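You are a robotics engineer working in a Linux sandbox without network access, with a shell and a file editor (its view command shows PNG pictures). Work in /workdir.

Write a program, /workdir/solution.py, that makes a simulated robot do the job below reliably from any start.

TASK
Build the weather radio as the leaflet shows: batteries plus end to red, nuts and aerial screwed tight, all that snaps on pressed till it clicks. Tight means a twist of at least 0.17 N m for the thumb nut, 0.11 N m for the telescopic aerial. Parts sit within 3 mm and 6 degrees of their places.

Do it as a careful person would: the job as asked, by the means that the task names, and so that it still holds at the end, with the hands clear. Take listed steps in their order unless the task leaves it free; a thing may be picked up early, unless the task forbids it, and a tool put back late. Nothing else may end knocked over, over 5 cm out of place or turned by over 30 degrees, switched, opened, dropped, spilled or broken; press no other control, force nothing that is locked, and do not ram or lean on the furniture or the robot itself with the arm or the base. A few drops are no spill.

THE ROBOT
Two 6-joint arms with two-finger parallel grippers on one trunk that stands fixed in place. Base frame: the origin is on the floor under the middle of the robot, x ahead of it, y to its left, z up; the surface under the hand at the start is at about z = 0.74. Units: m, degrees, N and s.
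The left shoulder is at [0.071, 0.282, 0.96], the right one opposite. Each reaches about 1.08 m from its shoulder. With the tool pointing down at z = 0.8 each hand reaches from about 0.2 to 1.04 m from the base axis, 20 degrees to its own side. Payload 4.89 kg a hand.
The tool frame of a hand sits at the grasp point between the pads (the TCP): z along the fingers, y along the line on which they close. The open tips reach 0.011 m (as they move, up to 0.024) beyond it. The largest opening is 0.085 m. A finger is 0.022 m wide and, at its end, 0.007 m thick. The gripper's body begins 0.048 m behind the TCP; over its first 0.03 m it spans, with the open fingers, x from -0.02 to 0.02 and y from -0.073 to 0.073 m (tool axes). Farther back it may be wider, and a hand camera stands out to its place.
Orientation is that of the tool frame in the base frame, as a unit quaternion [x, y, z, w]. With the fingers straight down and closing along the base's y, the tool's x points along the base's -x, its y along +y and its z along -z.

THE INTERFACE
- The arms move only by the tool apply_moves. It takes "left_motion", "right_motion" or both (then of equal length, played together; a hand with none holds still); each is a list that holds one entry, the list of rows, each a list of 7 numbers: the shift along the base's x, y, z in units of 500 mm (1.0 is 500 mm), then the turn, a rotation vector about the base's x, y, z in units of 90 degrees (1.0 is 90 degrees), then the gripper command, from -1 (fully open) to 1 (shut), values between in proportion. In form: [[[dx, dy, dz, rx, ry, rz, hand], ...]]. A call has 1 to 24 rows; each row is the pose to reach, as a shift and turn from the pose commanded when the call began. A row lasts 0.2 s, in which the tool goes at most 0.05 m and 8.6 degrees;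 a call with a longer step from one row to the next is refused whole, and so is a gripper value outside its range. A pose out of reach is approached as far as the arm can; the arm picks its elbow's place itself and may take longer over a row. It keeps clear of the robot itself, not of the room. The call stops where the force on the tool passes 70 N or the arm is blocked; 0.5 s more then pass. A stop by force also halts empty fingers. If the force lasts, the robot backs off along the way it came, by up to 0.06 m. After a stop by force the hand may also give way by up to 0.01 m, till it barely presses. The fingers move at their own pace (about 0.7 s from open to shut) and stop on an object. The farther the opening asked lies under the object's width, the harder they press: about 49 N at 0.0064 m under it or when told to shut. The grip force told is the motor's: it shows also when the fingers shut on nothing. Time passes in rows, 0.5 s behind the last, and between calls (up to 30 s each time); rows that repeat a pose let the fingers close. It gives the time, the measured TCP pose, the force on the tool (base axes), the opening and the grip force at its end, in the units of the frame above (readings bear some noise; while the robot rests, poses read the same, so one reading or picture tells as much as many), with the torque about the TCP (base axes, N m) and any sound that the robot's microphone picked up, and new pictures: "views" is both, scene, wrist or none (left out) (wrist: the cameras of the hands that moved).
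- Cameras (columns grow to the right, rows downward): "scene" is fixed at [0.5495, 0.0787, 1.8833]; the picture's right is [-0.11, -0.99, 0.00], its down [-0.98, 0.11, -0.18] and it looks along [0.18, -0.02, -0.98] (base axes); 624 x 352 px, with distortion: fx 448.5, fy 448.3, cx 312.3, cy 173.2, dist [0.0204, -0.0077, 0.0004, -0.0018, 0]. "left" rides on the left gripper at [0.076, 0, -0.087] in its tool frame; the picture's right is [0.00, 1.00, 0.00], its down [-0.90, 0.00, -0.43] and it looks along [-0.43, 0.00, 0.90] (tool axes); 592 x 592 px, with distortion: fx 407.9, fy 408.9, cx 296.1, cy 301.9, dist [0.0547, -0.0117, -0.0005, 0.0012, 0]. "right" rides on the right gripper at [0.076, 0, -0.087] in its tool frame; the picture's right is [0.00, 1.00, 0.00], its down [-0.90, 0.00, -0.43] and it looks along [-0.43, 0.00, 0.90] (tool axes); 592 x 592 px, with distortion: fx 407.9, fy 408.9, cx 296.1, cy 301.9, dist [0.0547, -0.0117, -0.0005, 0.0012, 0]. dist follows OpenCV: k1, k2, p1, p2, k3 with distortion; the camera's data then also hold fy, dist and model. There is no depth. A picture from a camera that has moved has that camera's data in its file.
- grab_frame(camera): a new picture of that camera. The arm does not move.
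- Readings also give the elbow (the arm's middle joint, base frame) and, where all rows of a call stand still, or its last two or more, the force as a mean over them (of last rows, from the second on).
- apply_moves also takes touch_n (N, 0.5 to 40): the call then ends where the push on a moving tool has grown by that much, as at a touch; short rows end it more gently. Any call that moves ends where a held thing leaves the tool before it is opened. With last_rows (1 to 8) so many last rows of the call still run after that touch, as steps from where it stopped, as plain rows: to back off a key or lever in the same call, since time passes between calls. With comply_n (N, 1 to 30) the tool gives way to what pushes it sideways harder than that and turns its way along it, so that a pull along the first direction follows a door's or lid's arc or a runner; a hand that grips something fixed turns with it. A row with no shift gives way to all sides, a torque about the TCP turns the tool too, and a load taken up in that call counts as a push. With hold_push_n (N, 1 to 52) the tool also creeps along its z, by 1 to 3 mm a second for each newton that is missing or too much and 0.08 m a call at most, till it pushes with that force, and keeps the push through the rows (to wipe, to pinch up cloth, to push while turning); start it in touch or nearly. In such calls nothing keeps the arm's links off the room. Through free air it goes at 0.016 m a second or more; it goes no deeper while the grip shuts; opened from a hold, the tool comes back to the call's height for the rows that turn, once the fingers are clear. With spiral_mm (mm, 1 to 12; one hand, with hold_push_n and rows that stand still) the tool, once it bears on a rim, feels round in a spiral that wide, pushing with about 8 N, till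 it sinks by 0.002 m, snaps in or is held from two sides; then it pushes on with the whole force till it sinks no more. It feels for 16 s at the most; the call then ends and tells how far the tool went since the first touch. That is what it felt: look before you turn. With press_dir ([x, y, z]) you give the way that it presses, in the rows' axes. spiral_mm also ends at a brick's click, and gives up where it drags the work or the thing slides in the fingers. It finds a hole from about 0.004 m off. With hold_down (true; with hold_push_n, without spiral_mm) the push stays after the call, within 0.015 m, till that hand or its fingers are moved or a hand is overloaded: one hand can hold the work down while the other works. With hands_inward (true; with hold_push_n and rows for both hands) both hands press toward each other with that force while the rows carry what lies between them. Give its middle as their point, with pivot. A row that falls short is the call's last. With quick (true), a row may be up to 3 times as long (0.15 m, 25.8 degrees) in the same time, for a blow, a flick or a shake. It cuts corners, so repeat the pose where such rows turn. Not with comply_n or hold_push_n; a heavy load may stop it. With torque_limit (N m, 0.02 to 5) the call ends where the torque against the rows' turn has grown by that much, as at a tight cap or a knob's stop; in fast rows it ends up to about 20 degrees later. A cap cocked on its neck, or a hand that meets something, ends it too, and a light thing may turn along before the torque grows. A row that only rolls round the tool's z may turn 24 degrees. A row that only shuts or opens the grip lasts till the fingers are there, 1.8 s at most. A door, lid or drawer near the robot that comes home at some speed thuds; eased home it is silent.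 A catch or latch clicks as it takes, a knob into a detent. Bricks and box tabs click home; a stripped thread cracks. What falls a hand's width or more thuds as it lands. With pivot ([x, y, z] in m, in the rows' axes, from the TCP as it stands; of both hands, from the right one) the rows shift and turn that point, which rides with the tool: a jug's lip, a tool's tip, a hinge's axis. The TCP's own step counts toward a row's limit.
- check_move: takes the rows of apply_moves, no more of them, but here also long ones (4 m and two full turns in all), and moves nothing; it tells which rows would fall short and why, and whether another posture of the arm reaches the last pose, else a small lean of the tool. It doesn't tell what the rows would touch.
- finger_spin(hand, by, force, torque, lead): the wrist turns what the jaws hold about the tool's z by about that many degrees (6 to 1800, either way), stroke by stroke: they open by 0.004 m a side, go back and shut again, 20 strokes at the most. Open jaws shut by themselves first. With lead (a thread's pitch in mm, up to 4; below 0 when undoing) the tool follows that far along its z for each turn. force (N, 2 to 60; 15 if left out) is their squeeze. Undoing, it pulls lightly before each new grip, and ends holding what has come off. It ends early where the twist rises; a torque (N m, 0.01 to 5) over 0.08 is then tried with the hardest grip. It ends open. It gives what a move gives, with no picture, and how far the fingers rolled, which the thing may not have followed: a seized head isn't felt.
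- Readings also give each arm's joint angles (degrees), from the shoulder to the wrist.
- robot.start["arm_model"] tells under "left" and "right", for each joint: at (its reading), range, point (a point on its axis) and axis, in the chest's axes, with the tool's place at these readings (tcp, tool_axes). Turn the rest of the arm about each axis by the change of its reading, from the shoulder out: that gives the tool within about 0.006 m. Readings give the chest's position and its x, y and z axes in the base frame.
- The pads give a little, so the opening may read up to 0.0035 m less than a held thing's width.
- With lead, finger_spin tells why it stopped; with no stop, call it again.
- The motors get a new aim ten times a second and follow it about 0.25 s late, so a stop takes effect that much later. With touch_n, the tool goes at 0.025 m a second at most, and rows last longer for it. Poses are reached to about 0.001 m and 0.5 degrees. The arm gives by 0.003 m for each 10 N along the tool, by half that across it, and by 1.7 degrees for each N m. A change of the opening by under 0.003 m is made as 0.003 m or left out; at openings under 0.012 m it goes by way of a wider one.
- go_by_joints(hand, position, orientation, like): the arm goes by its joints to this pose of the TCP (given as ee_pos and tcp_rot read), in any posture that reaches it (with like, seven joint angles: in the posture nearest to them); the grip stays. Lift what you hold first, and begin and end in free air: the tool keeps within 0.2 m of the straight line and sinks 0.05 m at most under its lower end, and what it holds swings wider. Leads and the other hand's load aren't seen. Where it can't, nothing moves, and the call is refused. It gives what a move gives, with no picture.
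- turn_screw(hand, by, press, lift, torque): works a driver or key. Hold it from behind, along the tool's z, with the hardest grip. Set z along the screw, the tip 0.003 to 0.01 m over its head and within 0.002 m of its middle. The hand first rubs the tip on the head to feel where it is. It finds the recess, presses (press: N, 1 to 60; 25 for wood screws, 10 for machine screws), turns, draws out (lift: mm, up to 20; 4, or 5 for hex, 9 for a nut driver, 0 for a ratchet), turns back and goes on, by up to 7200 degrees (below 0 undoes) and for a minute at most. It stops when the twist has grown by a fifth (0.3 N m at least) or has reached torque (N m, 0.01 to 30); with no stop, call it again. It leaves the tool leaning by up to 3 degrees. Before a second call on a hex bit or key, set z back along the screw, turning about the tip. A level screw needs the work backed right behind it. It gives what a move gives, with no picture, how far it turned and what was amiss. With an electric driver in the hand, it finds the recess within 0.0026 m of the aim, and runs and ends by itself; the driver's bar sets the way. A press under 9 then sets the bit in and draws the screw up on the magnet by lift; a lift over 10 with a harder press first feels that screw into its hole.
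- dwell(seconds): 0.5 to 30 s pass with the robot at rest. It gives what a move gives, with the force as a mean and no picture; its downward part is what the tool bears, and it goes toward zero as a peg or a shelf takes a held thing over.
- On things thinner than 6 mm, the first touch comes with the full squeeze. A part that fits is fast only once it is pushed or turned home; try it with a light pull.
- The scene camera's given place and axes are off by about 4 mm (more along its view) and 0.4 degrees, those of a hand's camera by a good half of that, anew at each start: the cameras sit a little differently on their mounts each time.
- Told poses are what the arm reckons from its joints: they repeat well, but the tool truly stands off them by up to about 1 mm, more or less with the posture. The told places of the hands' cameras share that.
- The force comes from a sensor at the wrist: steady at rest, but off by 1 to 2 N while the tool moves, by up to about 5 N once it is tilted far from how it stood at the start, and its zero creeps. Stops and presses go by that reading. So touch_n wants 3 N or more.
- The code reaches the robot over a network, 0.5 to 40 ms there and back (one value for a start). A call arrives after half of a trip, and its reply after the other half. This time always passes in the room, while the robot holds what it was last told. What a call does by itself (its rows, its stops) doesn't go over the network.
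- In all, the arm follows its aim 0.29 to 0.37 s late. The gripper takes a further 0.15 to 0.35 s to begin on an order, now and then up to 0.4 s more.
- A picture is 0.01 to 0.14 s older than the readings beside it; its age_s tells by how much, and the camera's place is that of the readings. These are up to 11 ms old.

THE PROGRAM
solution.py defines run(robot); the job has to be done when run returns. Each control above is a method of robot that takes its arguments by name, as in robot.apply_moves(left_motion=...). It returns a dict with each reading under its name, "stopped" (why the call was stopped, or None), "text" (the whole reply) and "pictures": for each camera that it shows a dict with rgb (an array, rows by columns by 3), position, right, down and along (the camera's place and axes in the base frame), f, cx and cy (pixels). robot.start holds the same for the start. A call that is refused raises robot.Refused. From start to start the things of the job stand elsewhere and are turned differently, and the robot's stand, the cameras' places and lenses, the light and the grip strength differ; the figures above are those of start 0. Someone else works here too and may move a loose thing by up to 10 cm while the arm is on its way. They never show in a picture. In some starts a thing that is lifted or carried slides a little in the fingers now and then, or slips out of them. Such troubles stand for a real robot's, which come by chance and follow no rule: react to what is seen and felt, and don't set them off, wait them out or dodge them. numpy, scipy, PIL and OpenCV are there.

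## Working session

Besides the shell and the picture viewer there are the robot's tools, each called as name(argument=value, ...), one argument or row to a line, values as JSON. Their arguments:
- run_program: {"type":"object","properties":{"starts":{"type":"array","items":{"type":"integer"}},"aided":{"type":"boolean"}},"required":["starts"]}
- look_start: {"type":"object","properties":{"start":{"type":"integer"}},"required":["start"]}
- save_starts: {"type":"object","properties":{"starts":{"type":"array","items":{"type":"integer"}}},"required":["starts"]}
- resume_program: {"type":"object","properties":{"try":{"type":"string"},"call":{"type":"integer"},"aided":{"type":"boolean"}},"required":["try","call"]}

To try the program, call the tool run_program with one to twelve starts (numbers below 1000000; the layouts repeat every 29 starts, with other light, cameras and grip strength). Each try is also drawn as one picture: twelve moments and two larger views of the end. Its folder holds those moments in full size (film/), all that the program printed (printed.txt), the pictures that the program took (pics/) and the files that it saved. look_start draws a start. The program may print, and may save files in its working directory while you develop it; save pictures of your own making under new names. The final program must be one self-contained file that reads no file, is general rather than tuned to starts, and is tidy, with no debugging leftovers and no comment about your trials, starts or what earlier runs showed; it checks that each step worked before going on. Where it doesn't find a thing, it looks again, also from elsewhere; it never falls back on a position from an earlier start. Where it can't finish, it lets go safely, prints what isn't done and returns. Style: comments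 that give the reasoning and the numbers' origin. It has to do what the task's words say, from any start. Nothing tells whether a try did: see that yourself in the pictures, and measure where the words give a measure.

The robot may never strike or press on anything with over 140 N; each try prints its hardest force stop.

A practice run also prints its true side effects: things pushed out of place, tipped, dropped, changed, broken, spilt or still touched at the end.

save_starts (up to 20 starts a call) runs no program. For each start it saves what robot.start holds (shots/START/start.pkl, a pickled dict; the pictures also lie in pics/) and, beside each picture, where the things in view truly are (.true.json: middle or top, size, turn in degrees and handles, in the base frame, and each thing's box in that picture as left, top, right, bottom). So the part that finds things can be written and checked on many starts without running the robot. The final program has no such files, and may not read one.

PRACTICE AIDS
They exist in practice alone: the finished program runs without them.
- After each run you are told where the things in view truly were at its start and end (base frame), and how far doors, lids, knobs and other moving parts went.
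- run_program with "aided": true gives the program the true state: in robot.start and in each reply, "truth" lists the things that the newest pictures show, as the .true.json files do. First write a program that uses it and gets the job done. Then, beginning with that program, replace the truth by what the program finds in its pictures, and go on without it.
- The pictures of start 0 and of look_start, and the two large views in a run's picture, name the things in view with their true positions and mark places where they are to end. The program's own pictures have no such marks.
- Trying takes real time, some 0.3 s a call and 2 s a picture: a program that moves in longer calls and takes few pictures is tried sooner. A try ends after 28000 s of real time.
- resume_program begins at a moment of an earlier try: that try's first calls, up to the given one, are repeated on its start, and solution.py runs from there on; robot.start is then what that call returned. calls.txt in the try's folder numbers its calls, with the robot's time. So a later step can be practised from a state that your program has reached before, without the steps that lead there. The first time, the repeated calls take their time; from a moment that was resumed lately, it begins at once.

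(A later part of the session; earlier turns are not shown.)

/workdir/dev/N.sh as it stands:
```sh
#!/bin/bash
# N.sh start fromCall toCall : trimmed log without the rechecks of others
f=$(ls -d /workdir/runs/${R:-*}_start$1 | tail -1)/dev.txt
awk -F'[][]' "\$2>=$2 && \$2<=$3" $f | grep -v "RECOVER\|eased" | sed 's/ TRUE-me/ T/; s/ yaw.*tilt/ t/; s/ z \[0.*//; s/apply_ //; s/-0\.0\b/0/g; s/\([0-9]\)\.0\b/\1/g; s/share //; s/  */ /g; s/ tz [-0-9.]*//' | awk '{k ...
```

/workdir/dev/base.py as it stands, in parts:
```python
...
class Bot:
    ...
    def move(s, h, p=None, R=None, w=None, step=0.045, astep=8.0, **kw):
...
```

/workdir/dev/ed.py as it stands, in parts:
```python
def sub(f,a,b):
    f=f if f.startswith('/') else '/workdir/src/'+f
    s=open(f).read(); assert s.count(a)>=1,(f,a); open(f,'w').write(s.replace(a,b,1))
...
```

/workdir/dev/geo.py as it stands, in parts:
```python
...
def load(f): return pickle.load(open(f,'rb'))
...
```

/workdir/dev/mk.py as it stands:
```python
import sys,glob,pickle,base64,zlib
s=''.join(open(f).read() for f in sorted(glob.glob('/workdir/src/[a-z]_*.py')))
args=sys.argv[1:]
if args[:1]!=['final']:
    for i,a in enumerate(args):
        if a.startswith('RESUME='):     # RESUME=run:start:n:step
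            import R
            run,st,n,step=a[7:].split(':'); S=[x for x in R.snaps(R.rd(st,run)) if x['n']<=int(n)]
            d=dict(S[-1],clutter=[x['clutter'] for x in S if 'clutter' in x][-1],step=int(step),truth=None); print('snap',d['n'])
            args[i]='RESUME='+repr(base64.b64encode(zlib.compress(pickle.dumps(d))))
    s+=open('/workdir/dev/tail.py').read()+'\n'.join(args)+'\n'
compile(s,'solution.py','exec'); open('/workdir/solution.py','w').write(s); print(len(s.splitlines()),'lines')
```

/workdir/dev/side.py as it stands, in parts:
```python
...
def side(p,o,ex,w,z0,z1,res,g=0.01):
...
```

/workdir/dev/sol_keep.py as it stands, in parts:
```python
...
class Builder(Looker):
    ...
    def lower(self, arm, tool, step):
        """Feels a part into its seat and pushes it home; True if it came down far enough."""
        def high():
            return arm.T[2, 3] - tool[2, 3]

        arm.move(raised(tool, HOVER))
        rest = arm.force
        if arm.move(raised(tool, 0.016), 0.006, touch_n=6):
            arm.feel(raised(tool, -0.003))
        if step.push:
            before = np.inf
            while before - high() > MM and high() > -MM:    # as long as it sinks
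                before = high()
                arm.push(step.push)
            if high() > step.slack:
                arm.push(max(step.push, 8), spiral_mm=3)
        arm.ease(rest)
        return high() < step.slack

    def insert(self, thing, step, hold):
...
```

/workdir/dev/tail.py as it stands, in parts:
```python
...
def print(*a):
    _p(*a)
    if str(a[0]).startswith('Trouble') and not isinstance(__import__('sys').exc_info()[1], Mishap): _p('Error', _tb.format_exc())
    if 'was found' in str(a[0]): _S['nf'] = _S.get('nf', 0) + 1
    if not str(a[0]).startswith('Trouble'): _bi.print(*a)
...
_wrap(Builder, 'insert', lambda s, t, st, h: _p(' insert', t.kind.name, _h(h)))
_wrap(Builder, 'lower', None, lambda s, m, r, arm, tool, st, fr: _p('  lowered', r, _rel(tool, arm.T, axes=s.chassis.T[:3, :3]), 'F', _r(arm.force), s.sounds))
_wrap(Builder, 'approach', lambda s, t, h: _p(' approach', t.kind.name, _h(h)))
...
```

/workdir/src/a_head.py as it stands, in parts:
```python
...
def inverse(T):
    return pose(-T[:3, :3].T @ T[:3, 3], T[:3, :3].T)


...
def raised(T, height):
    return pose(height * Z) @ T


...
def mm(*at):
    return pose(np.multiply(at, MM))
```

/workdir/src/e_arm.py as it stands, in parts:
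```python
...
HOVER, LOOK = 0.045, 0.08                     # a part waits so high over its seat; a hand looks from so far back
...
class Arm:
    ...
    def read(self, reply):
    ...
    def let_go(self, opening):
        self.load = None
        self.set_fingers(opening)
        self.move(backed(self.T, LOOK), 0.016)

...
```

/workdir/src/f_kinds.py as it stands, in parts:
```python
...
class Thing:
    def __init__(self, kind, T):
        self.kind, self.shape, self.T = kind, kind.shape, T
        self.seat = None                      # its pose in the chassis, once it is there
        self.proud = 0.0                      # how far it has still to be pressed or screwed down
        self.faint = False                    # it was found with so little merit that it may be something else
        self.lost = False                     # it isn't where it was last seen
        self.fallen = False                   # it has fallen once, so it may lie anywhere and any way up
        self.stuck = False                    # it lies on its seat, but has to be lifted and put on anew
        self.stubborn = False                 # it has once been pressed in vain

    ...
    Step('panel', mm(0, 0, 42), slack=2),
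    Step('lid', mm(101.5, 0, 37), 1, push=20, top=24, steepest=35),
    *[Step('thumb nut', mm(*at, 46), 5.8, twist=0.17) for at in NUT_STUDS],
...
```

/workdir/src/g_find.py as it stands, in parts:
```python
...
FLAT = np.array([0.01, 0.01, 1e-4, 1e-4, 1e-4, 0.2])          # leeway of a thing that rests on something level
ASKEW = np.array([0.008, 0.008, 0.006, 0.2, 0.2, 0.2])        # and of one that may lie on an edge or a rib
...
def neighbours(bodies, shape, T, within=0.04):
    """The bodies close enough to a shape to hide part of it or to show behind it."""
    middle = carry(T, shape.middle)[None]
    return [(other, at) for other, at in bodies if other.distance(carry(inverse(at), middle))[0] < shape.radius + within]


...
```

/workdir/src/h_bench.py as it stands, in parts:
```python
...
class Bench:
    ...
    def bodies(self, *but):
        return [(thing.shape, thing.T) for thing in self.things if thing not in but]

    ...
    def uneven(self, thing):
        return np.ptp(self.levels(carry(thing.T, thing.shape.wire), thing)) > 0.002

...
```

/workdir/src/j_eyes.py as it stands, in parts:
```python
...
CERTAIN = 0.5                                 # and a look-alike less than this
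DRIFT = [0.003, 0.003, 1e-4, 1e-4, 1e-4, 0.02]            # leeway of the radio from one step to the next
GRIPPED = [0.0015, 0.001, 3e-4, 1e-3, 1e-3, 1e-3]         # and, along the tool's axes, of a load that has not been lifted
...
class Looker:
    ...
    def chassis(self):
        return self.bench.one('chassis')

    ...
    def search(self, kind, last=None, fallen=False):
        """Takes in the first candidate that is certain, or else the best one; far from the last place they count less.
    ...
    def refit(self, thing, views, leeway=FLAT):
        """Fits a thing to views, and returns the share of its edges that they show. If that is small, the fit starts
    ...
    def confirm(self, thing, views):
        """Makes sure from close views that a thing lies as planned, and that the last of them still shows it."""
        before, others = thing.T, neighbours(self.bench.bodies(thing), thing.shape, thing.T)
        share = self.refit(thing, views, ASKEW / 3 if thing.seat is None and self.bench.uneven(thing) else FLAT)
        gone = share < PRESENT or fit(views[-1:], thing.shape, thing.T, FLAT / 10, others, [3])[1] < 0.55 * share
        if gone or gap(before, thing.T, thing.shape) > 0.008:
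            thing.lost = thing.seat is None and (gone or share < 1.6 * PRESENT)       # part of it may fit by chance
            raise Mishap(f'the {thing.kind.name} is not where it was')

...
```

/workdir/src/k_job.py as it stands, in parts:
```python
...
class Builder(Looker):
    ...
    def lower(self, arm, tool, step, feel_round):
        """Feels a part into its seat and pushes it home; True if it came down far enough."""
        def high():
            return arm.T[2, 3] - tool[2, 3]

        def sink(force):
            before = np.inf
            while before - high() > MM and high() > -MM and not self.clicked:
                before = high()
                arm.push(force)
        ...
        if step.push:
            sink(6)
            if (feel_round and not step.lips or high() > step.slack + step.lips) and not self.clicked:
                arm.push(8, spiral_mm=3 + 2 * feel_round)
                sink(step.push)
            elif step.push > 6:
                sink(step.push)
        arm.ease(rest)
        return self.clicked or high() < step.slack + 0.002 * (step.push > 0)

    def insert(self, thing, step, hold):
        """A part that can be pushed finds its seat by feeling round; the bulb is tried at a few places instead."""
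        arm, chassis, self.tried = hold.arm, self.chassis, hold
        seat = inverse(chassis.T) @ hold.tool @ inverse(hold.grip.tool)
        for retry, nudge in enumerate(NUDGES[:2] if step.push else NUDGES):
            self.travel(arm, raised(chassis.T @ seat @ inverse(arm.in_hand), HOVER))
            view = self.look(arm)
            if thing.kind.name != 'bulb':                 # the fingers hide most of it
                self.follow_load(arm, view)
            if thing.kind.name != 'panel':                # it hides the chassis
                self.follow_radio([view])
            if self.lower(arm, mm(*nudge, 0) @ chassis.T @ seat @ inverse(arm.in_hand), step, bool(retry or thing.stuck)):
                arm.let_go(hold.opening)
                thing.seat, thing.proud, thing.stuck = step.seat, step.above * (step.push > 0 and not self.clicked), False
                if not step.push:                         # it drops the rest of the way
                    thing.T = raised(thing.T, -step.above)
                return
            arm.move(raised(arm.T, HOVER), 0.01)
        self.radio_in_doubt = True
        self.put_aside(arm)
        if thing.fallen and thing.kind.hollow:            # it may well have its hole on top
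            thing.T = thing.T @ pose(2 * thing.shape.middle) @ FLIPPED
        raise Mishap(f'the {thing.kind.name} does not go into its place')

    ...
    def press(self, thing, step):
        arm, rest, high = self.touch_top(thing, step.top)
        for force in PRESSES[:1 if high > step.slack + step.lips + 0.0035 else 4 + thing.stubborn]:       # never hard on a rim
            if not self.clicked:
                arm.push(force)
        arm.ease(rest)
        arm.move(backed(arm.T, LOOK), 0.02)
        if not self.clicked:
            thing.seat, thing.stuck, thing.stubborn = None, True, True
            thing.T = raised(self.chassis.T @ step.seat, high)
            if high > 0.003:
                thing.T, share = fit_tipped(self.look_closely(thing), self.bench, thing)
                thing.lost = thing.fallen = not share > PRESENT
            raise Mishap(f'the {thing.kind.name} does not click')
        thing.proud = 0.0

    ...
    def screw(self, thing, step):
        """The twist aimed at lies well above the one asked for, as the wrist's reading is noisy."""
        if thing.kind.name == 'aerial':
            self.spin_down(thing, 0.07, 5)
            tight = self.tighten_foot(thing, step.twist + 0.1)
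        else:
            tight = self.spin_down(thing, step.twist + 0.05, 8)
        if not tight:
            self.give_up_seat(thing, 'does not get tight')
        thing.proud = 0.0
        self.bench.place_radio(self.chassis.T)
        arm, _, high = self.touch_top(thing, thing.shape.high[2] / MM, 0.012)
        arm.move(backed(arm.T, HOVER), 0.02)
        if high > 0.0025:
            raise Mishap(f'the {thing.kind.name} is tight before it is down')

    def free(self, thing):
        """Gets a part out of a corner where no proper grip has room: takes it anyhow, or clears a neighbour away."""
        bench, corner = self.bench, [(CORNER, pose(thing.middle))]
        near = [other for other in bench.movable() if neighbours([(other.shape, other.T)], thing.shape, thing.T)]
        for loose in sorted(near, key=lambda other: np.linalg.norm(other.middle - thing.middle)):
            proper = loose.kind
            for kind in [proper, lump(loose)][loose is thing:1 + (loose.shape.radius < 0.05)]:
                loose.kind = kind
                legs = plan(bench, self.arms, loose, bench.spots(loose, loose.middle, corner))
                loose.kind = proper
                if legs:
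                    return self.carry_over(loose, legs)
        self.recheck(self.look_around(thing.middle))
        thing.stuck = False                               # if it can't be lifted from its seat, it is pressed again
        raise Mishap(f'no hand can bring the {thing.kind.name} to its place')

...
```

```bash
cd /workdir/dev; ./N.sh 227 596 632 | cut -c1-120; echo; ./N.sh 237 528 580 | cut -c1-120; echo; ./N.sh 235 212 236 | cut -c1-120
```

```text
[596] r {'touch_': 4} at [851.7 -25.4 830.6] F [0.2 0.1 0.8] w 0 | touch
[596] top high 0.1 z 830.6
[597] r {'hold_p': 15} at [851.9 -25.3 830.3] F [-3.2 -1.6 15.8] w 0 | 
[598] r {'hold_p': 25} at [851.6 -25.3 829] F [-6.4 -2.7 25.1] w 0 | heard: snap
[601] STEP 15 bulb cpu 78 t 1476
[601] take bulb r lean 45 w 14 open 36 cost 1.7 at [0.751 -0.295 0.766]
[605] refit bulb 2 0.78 [-0.3 0.5 0][0 0 -4.6] 
[608] r {'touch_': 6} at [750.5 -283.7 778.8] F [-2.3 -3.4 1.5] w 0.0356 | touch
[608] Trouble: the fingers met something on their way to the bulb.
[610] take bulb r lean 23 w 14 open 36 cost 0.3 at [0.753 -0.299 0.768]
[614] refit bulb 2 0.77 [0 -0.1 0][0 0 -0.2] 
[618] gripped 13.6 F [-0.2 0.2 0.8]
[619] sight 0.55 [0.1 0.1 0][0 0 0] 
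[620] insert bulb r lean 67 w 14 open 36 cost 2.9 at [0.747 -0.068 0.813]
[624] refit chassis 1 0.82 [0.7 1.6 0][0 0 0] 
[627] r {'touch_': 4} at [747.7 -66.4 814.2] F [1.1 2.4 -0.7] w 0.0136 | touch
[627] lowered True [0 -0.5 1.3][0 -0.1 -0.2] F [1.1 2.4 -0.7] []
[630] refit chassis 1 0.88 [-0.1 0 0][0 0 -0.1] 
[630] inspect bulb 0.97 [-0.8 0.2 1.1][0.2 -0.8 0] 
[630] approach bulb r lean 0 w 0 open 0 cost 0 at [0.758 -0.049 0.836]

[529] r {'touch_': 4} at [724.3 -81.7 822.8] F [0.9 -0.9 -0.7] w 0.0132 | touch
[529] lowered False [-0.2 -0.1 3.9][0 -0.2 0.2] F [0.9 -0.9 -0.7] []
[532] refit chassis 1 0.75 [0 0.1 0][0 0 0] 
[535] r {'touch_': 4} at [725.5 -82 822.8] F [0.4 -1.2 -0.3] w 0.0132 | touch
[535] lowered False [0.2 -0.1 3.9][0 -0.2 0.2] F [0.4 -1.2 -0.3] []
[538] refit chassis 1 0.74 [-0.1 -0.4 0][0 0 0] 
[541] r {'touch_': 4} at [723.5 -82.3 820.6] F [1 -0.9 -0.8] w 0.0132 | touch
[541] lowered False [0.1 0.4 1.6][0.1 0.1 0] F [1 -0.9 -0.8] []
[544] refit chassis 1 0.75 [0 0.2 0][0 0 0] 
[547] r {'touch_': 4} at [723.9 -80.9 821.9] F [0.7 -1.2 -0.7] w 0.0132 | touch
[547] lowered False [0.1 -0.4 2.9][-0.4 0.2 0] F [0.7 -1.2 -0.7] []
[550] refit chassis 1 0.71 [0.1 0 0][0 0 0] 
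[553] r {'touch_': 4} at [724.4 -82.5 820.9] F [0.8 -0.9 -0.5] w 0.0132 | touch
[553] lowered False [-0.7 0 1.8][0.1 0.1 0.1] F [0.8 -0.9 -0.5] []
[554] put_down r lean 45 w 14 open 36 cost 1.3 at [0.706 -0.219 0.766]
[558] sight 0.43 [0.1 0 0.4][0 0 0] 
[558] sight 0.24 [-1.1 0.1 -4.9][0 -1.1 0] 
[558] sight 0.36 [0.1 0 0.1][0 -0.1 0] 
[558] sight 0.22 [-0.2 0 -0.4][0 0.1 0] 
[558] sight 0.25 [-0.2 0 -0.5][0 0.1 0] 
[558] sight 0.28 [0.8 0 2.7][0 0.1 0] 
[560] r {'touch_': 4} at [705.3 -218.8 767.1] F [-1.3 -1.5 1.2] w 0.0132 | touch
[562] Trouble: the bulb does not go into its place.
[564] RELOCATE
[568] refit chassis 2 0.63 [-0.9 0.4 0][0 0 0.3] 
[568] STEP 15 bulb cpu 79 t 1388
[568] take bulb l lean 45 w 14 open 36 cost 1.5 at [0.706 -0.219 0.766]
[572] refit bulb 2 0.67 [0.9 0.3 0][0 0 0.3] 
[578] gripped 13.7 F [0.2 -1.9 1.4]
[579] sight 0.47 [0 -0.3 0][0 0 0] 
[580] insert bulb l lean 45 w 14 open 36 cost 1.3 at [0.719 -0.08 0.819]

[213] r {'touch_': 4} at [755.9 -102.1 792.7] F [-1 -1.5 -0.7] w 0.0252 | touch
[214] r {'hold_p': 6} at [756.1 -102.5 791.8] F [-6.2 -4.6 6.5] w 0.0252 | 
[215] r {'hold_p': 22} at [756.3 -102.8 790.8] F [-11 -6.8 21.6] w 0.0252 | 
[216] r {'hold_p': 22} at [756.3 -102.8 790.8] F [-11.2 -6.8 21.6] w 0.0252 | 
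[217] lowered True [1 -0.5 5.7][0.1 0 0.1] F [-2 -3.9 -0.3] []
[220] refit chassis 1 0.55 [0.2 0.5 0][0 0 0] 
[220] inspect battery 0.55 [0.5 0.3 6.9][0 -12.6 -0.7] T [1 0 10] t 28
[220] approach battery r lean 0 w 0 open 0 cost 0 at [0.755 -0.101 0.812]
[222] refit chassis 1 0.56 [0.9 1.3 0][0 0 -0.1] 
[224] r {'touch_': 4} at [757 -99.6 817.1] F [-0.7 0 0.3] w 0 | touch
[224] top high 12.7 z 817.1
[225] r {'hold_p': 15} at [758.2 -99.3 816.7] F [-1.8 0.7 14.6] w 0 | 
[234] Trouble: the battery does not click.
[234] STEP 4 battery cpu 62 t 518
[234] take battery r lean 13 w 25 open 33 cost 0.5 at [0.756 -0.095 0.8]
[236] refit battery 1 0.81 [0.1 0.5 -1.4][0.1 0 -0.1] T [1 0 -3] t 29
```

```bash
cd /workdir/dev; for r in 027 039; do python a4.py bulb $r | cut -c1-110; done; grep -h -A14 "approach bulb" ../runs/039_*/dev.txt | grep "top high\|snap" | sed 's/.*top high/high/; s/ z .*//; s/.*hold_p.: \([0-9]*\).*/F\1/' | tr '\n' ' '
```

```text
149 L45 w14 f0.31 s0.45 c0.73 T -0.6 0.1
152 L45 w14 f0.74 s0.37 s0.27 s0.11 s0.35 s0.30 s0.22 c0.75 T1 T 0.1 0.1
154 L45 w14 f0.43 s0.53 c0.78 T 0.2 -0.1
155 L45 w14 f0.56 s0.48 c0.77 T2 F 0.3 -0.1
155   again s0.41 c0.77 T3 F -0.1 -0.2
155   again s0.55 c0.76 T -0.2 -0.1
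156 L45 w14 f0.45 s0.73 c0.89 T -0.5 -0.1
158 L45 w14 f0.55 s0.38 s0.49 s0.32 s0.37 s0.48 s0.15 SLID[7.9 -0.2 3.3] c0.68 T17 F 0.5 0.1
158   again s0.62 c0.79 T0 T 0.0 0.4
159 L67 w14 fnan s0.60 c0.76 T2 F -0.2 -0.2
159   again s0.59 c0.76 T3 F 0.3 0.2
159   again s0.64 c0.77 T-2 T -0.2 -0.0
160 L45 w14 f0.45 s0.70 c0.74 T-0 T 0.2 0.3
161 L45 w14 f0.35 s0.72 c0.80 T0 T -0.1 0.4
163 L45 w14 f0.54 s0.66 c0.76 T 0.4 0.3
164 L67 w14 f0.71 s0.48 s0.19 s0.28 s0.18 s0.29 s0.21 c0.64 T2 F 0.0 -0.2
164   again s0.49 s0.17 s0.29 s0.16 s0.30 s0.20 c0.63 T3 F -0.1 -0.8
164   again s0.50 c0.63 T -0.2 0.0
165 L67 w14 f0.16 s0.35 SLID[0.9 -0.1 1.7] c0.77 T12 F -0.3 -0.2
165   again s0.30 SLID[0.9 -0.1 1.7] c0.79 T0 T -0.3 0.8
224 L67 w14 f0.50 c0.69 T -0.1 -0.5
227 L67 w14 f0.55 c0.82 T1 T -0.0 -0.5
229 L45 w14 f0.30 c0.77 T3 F -0.5 -0.3
229   again c0.78 T4 F -0.0 0.4
229   again c0.76 T1 T -0.2 -0.1
230 L45 w14 f0.70 c0.79 T2 F -0.1 -0.6
230   again c0.80 T -0.2 -0.3
231 L67 w14 f0.49 c0.64 T3 F 0.1 0.4
231   again c0.63 T0 T -0.1 0.4
233 L45 w14 f0.60 c0.87 T -0.9 0.1
234 L45 w14 f0.73 c0.73 T-0 T -0.2 0.6
235 L67 w14 fnan c0.76 T-0 T -0.1 -0.5
236 L45 w14 f0.38 c0.74 T-1 T -0.3 0.1
237 L45 w14 f0.80 c0.73 T4 F -0.2 -0.1
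237   again c0.75 T4 F 0.2 -0.1
237   again c0.74 T2 F 0.1 0.4
237   again c0.75 T3 F 0.1 -0.4
237   again c0.71 T2 F -0.7 -0.0
237 L45 w14 f0.47 c0.78 T2 F 1.0 0.4
237   again c0.79 T1 T 0.4 0.5
high 0.3 F15 high 1.5 F15 high 0.8 F25 high 1.4 F25 high 1.4 F25 high 1.5 F15 high 2.4 F15 high 1.8 F25 high 2.5 F25 high 0.8 F15 
```

```bash
cd /workdir/dev; cat > t3.py <<'E'
import glob,re,sys,os,numpy as np,collections
D=collections.defaultdict(list); Lw=collections.defaultdict(list)
for d in sorted(sum([glob.glob(f'/workdir/runs/{a}_start*') for a in sys.argv[1:]],[])):
    if not os.path.exists(d+'/dev.txt'): continue
    for l in open(d+'/dev.txt').read().splitlines():
        if m:=re.search(r'STEP (\d+) (\w+)',l): st=(int(m[1]),m[2])
        if m:=re.search(r'inspect .* share \S+ \[(\S+) (\S+) (\S+)\]\[',l): D[st].append([float(x) for x in m.groups()])
        if m:=re.search(r'lowered True \[(\S+) (\S+) (\S+)\]\[',l): Lw[st].append([float(x) for x in m.groups()])
for k in sorted(D): print(k,len(D[k]),'insp',np.median(D[k],0).round(1),'low',np.mean(Lw[k],0).round(1),np.std(Lw[k],0).round(1))
E
python t3.py 027 039; cat > t4.py <<'E'
import glob,re,sys,os,pickle,numpy as np
from scipy.spatial.transform import Rotation as R
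def stream(p):
    f=open(p,'rb')
    while True:
        try: yield pickle.load(f)
        except EOFError: return
for d in sorted(sum([glob.glob(f'/workdir/runs/{a}_start*') for a in sys.argv[1:]],[])):
    log=list(stream(d+'/log.pkl')); st=None; out=[]
    for l in open(d+'/dev.txt').read().splitlines():
        if m:=re.search(r'STEP (\d+) (\w+)',l): st=int(m[1])
        if m:=re.search(r' insert .* (.) lean (\d+)',l): side='left' if m[1]=='l' else 'right'; new=True
        if st==15 and (m:=re.search(r'\[(\d+)\] +lowered \w+ \[(\S+) (\S+) (\S+)\]\[',l)):
            r=log[int(m[1])][2]
            if new: out.append(side[0]+str(R.from_quat(r[side+'_tcp_rot']).as_matrix()[:,2].round(2))); new=False
            out.append(m[4])
    yaw=[x['yaw'] for n,k,r in log if r.get('truth') for x in r['truth'] if x['name']=='radio chassis'][-1]
    print(d[-3:],yaw,*out)
E
python t4.py 027 039
```

```text
(0, 'dynamo') 24 insp [0.2 0.  0. ] low [0.1 0.1 0.2] [0.4 0.3 0.3]
(1, 'loudspeaker') 24 insp [0.  0.  0.6] low [ 0.  -0.   0.3] [0.4 0.4 0.7]
(2, 'tuner') 24 insp [ 0.2  0.  -0.7] low [-0.1 -0.   0.4] [0.4 0.7 0.6]
(3, 'ferrite') 24 insp [0.  0.2 0.1] low [0.  0.1 0.6] [0.2 0.3 0.5]
(4, 'battery') 25 insp [-0.1  0.3  1. ] low [0.2 0.2 0.5] [0.6 0.3 1.3]
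(5, 'battery') 24 insp [-0.1  0.2  1. ] low [0.2 0.2 0.5] [0.7 0.3 0.9]
(6, 'battery') 24 insp [-0.4  0.1  0.8] low [0.1 0.1 0. ] [0.6 0.4 0.5]
(7, 'panel') 24 insp [ 0.2 -0.1  0.4] low [ 0.2 -0.1  0.4] [0.7 0.8 0.7]
(8, 'lid') 25 insp [ 0.2 -0.4  0.5] low [ 0.6 -0.  -0.5] [1.2 1.4 1.1]
(9, 'thumb') 24 insp [ 0.4  0.2 -0. ] low [ 0.1 -0.2  0.1] [0.6 0.9 0.6]
(10, 'thumb') 23 insp [ 0.2 -0.2  0. ] low [ 0.1 -0.3  0.1] [0.5 0.6 0.4]
(11, 'tuning') 24 insp [ 0.1  0.1 -0.4] low [-0.1  0.2  0.3] [0.4 0.6 0.8]
(12, 'small') 23 insp [0.1 0.1 0.2] low [0.1 0.1 0.3] [0.3 0.6 0.5]
(13, 'small') 23 insp [0.3 0.  0. ] low [0.  0.1 0.3] [0.4 0.3 0.5]
(14, 'crank') 23 insp [-0.1  0.1 -0.1] low [-0.2  0.4  0.3] [0.4 0.7 0.5]
(15, 'bulb') 22 insp [-0.2  0.2  0.6] low [-0.1  0.1 -0.9] [0.3 0.3 1.5]
(16, 'cap') 22 insp [-0.2  0.2  0.2] low [ 0.  -0.4  1.4] [0.5 1.8 0.7]
(17, 'aerial') 22 insp [0.5 0.3 0.4] low [-0.2 -0.1 -0.2] [0.6 0.4 0.5]
149 -80.0 r[ 0.06  0.71 -0.7 ] -2.9
152 -92.0 l[ 0.37  0.6  -0.71] 1.4
154 -83.0 r[ 0.11  0.69 -0.71] -3.1
155 -90.0 l[ 0.17  0.68 -0.71] 2.1 2.6 -3.1
156 81.0 r[ 0.13  0.69 -0.71] -1.8
158 2.0 r[-0.19  0.67 -0.72] 16.9 0.1
159 -83.0 r[-0.12  0.91 -0.39] 1.8 3.3 -1.6
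160 -95.0 r[ 0.25  0.66 -0.7 ] -0.2
161 -88.0 r[ 0.17  0.69 -0.71] 0.1
163 -89.0 r[ 0.17  0.68 -0.71] -2.6
164 -91.0 r[-0.46  0.8  -0.39] 2.4 3.2 -1.6
165 -88.0 l[ 0.78  0.49 -0.39] 11.9 0.4
224 -88.0 r[-0.26  0.88 -0.39] -1.8
227 -90.0 r[ 0.46  0.8  -0.39] 1.3
228 5.0
229 -89.0 r[ 0.16  0.69 -0.7 ] 2.6 3.9 1.2
230 130.0 r[-0.3   0.64 -0.71] 2.0 -0.8
231 -88.0 r[-0.27  0.88 -0.39] 3.0 -0.0
232 -90.0
233 70.0 r[ 0.24  0.66 -0.71] -3.4
234 -86.0 r[ 0.16  0.69 -0.71] -0.1
235 -83.0 l[ 0.86  0.34 -0.38] -0.2
236 -82.0 r[ 0.09  0.7  -0.71] -0.7
237 -92.0 r[ 0.21  0.67 -0.71] 3.9 3.9 1.6 2.9 1.8 l[ 0.38  0.6  -0.71] 1.8 0.6
```

```bash
cd /workdir/dev; cp -r ../src src_bak6; cat ed.py; cat > e.py <<'E'
from ed import *
sub('f_kinds', "mm(101.5, 0, 37)", "mm(101.9, 0, 37)")
sub('f_kinds', """        self.faint = False """, """        self.offset = 0.0                     # how much too high the arm found it, as it laid it on its seat
        self.faint = False """)
sub('j_eyes', """        \"\"\"Makes sure from close views that a thing lies as planned, and that the last of them still shows it.\"\"\"
        before, others = thing.T, neighbours(self.bench.bodies(thing), thing.shape, thing.T)
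        share = self.refit(thing, views, ASKEW / 3 if thing.seat is None and self.bench.uneven(thing) else FLAT)
""", """        \"\"\"Makes sure from close views that a thing lies as planned, and that the last of them still shows it.
        They show too little of a large thing to tell its tilt.\"\"\"
        before, others = thing.T, neighbours(self.bench.bodies(thing), thing.shape, thing.T)
        askew = thing.seat is None and thing.shape.radius < SMALL and self.bench.uneven(thing)
        share = self.refit(thing, views, ASKEW / 3 if askew else FLAT)
""")
sub('j_eyes', "DRIFT = [", "SMALL = 0.05                                  # the radius up to which a thing shows whole in a close view\nDRIFT = [")
sub('k_job', "loose.shape.radius < 0.05", "loose.shape.radius < SMALL")
sub('k_job', "            if high > 0.003:\n", "            if high > 0.003 or thing.shape.radius > SMALL:\n")
sub('k_job', "and pushes it home; True if it came down far enough.", "and pushes it home. Returns how much too high it ends.")
sub('k_job', "        return self.clicked or high() < step.slack + 0.002 * (step.push > 0)\n", "        return high()\n")
sub('k_job', """        \"\"\"A part that can be pushed finds its seat by feeling round; the bulb is tried at a few places instead.\"\"\"
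        arm, chassis, self.tried = hold.arm, self.chassis, hold
""", """        \"\"\"A part that can be pushed finds its seat by feeling round; the bulb is tried at a few places instead.
        Heights can be 2 mm off, which is granted to a part that was pushed, or that sank clearly deeper than before.\"\"\"
        arm, chassis, self.tried, rims = hold.arm, self.chassis, hold, []
""")
sub('k_job', """            if self.lower(arm, mm(*nudge, 0) @ chassis.T @ seat @ inverse(arm.in_hand), step, bool(retry or thing.stuck)):
                arm.let_go(hold.opening)
                thing.seat, thing.proud, thing.stuck = step.seat, step.above * (step.push > 0 and not self.clicked), False
""", """            tool = mm(*nudge, 0) @ chassis.T @ seat @ inverse(arm.in_hand)
            high = self.lower(arm, tool, step, bool(retry or thing.stuck))
            granted = step.push > 0 or any(0.0018 < rim - high < 0.005 for rim in rims)
            if self.clicked or high < step.slack + 0.002 * granted:
                arm.let_go(hold.opening)
                thing.seat, thing.offset, thing.stuck = step.seat, high, False
                thing.proud = step.above * (step.push > 0 and not self.clicked)
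""")
sub('k_job', """                return
            arm.move(raised(arm.T, HOVER), 0.01)
""", """                return
            rims.append(high)
            arm.move(raised(arm.T, HOVER), 0.01)
""")
sub('k_job', "        if high > 0.0025:\n", "        if high > 0.003 + max(0, thing.offset):\n")
E
python e.py && python mk.py && tail -40 tail.py
```

```text
def sub(f,a,b):
    f=f if f.startswith('/') else '/workdir/src/'+f
    s=open(f).read(); assert s.count(a)>=1,(f,a); open(f,'w').write(s.replace(a,b,1))
def between(f,a,b,new):
    """replace from the start of a up to (not including) b"""
    f=f if f.startswith('/') else '/workdir/src/'+f
    s=open(f).read(); i=s.index(a); j=len(s) if b is None else s.index(b,i+1); open(f,'w').write(s[:i]+new+s[j:])Traceback (most recent call last):
  File "/workdir/dev/e.py", line 2, in <module>
    sub('f_kinds', "mm(101.5, 0, 37)", "mm(101.9, 0, 37)")
    ~~~^^^^^^^^^^^^^^^^^^^^^^^^^^^^^^^^^^^^^^^^^^^^^^^^^^^
  File "/workdir/dev/ed.py", line 3, in sub
    s=open(f).read(); assert s.count(a)>=1,(f,a); open(f,'w').write(s.replace(a,b,1))
      ~~~~^^^
FileNotFoundError: [Errno 2] No such file or directory: '/workdir/src/f_kinds'
```

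```bash
cd /workdir/dev; sed -i "s#'/workdir/src/'+f#'/workdir/src/'+f+('' if f.endswith('.py') else '.py')#" ed.py; python e.py && sed -i "s/_p('  lowered', r, /_p('  lowered', s.clicked or r < st.slack + 0.002 * (st.push > 0), /" tail.py && python mk.py && tail -22 tail.py | cut -c1-160
```

```text
2149 lines
    import base64, zlib
    s = _pk.loads(zlib.decompress(base64.b64decode(RESUME))); b = B.bench; c = s['clutter']
    b.low, b.high, b.foreign, b.on_top, b.carved = s['low'], s['high'], c[1], c[2], True
    b.clutter = ndimage.distance_transform_edt(np.unpackbits(c[0])[:b.clutter.size].reshape(b.clutter.shape) == 0) * b.grid.cell
    for name, T, seat, lost, fallen in s['things']:
        t = Thing(KINDS[name], T); t.seat, t.lost, t.fallen = seat, lost, fallen; b.things.append(t)
        if seat is not None and name != 'chassis': t.seat = min((st.seat for st in STEPS), key=lambda x: np.abs(x - seat).sum())
    if len(s['solids']) != len(CHASSIS.solids):
        B.chassis.shape = Shape(*s['solids'], spacing=2); B.chassis.kind = Kind('chassis', B.chassis.shape, HANDLE_GRIPS)
    for a, x in zip(B.arms, s['arms']):
        a.mount_error, a.top_colour, a.asked = x['mount_error'], x['top_colour'], a.opening
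        if x['load'] is not None: b.things[x['load']].lost = b.things[x['load']].fallen = True
    work = B.work; B.work = lambda st: STEPS.index(st) >= s['step'] and work(st)
    B.recover()
def run(robot):
    if 'RESUME' in globals(): Builder.take_stock = _restore
    _S['f'] = open('log.pkl', 'wb')
    if 'STOP_AT' in globals(): del STEPS[STOP_AT:]
    _rng.seed(str(robot.start['left_ee_pos']) + str([p['f'] for p in (robot.start.get('pictures') or {}).values()]))
    try: (_skipping if 'SAB' in globals() else _run)(_Rec(robot))
    except (Exception, _Quit): _p(_tb.format_exc()); print(_tb.format_exc()[-200:])
    _p('END', f'cpu {_tm.process_time():.0f}')
```

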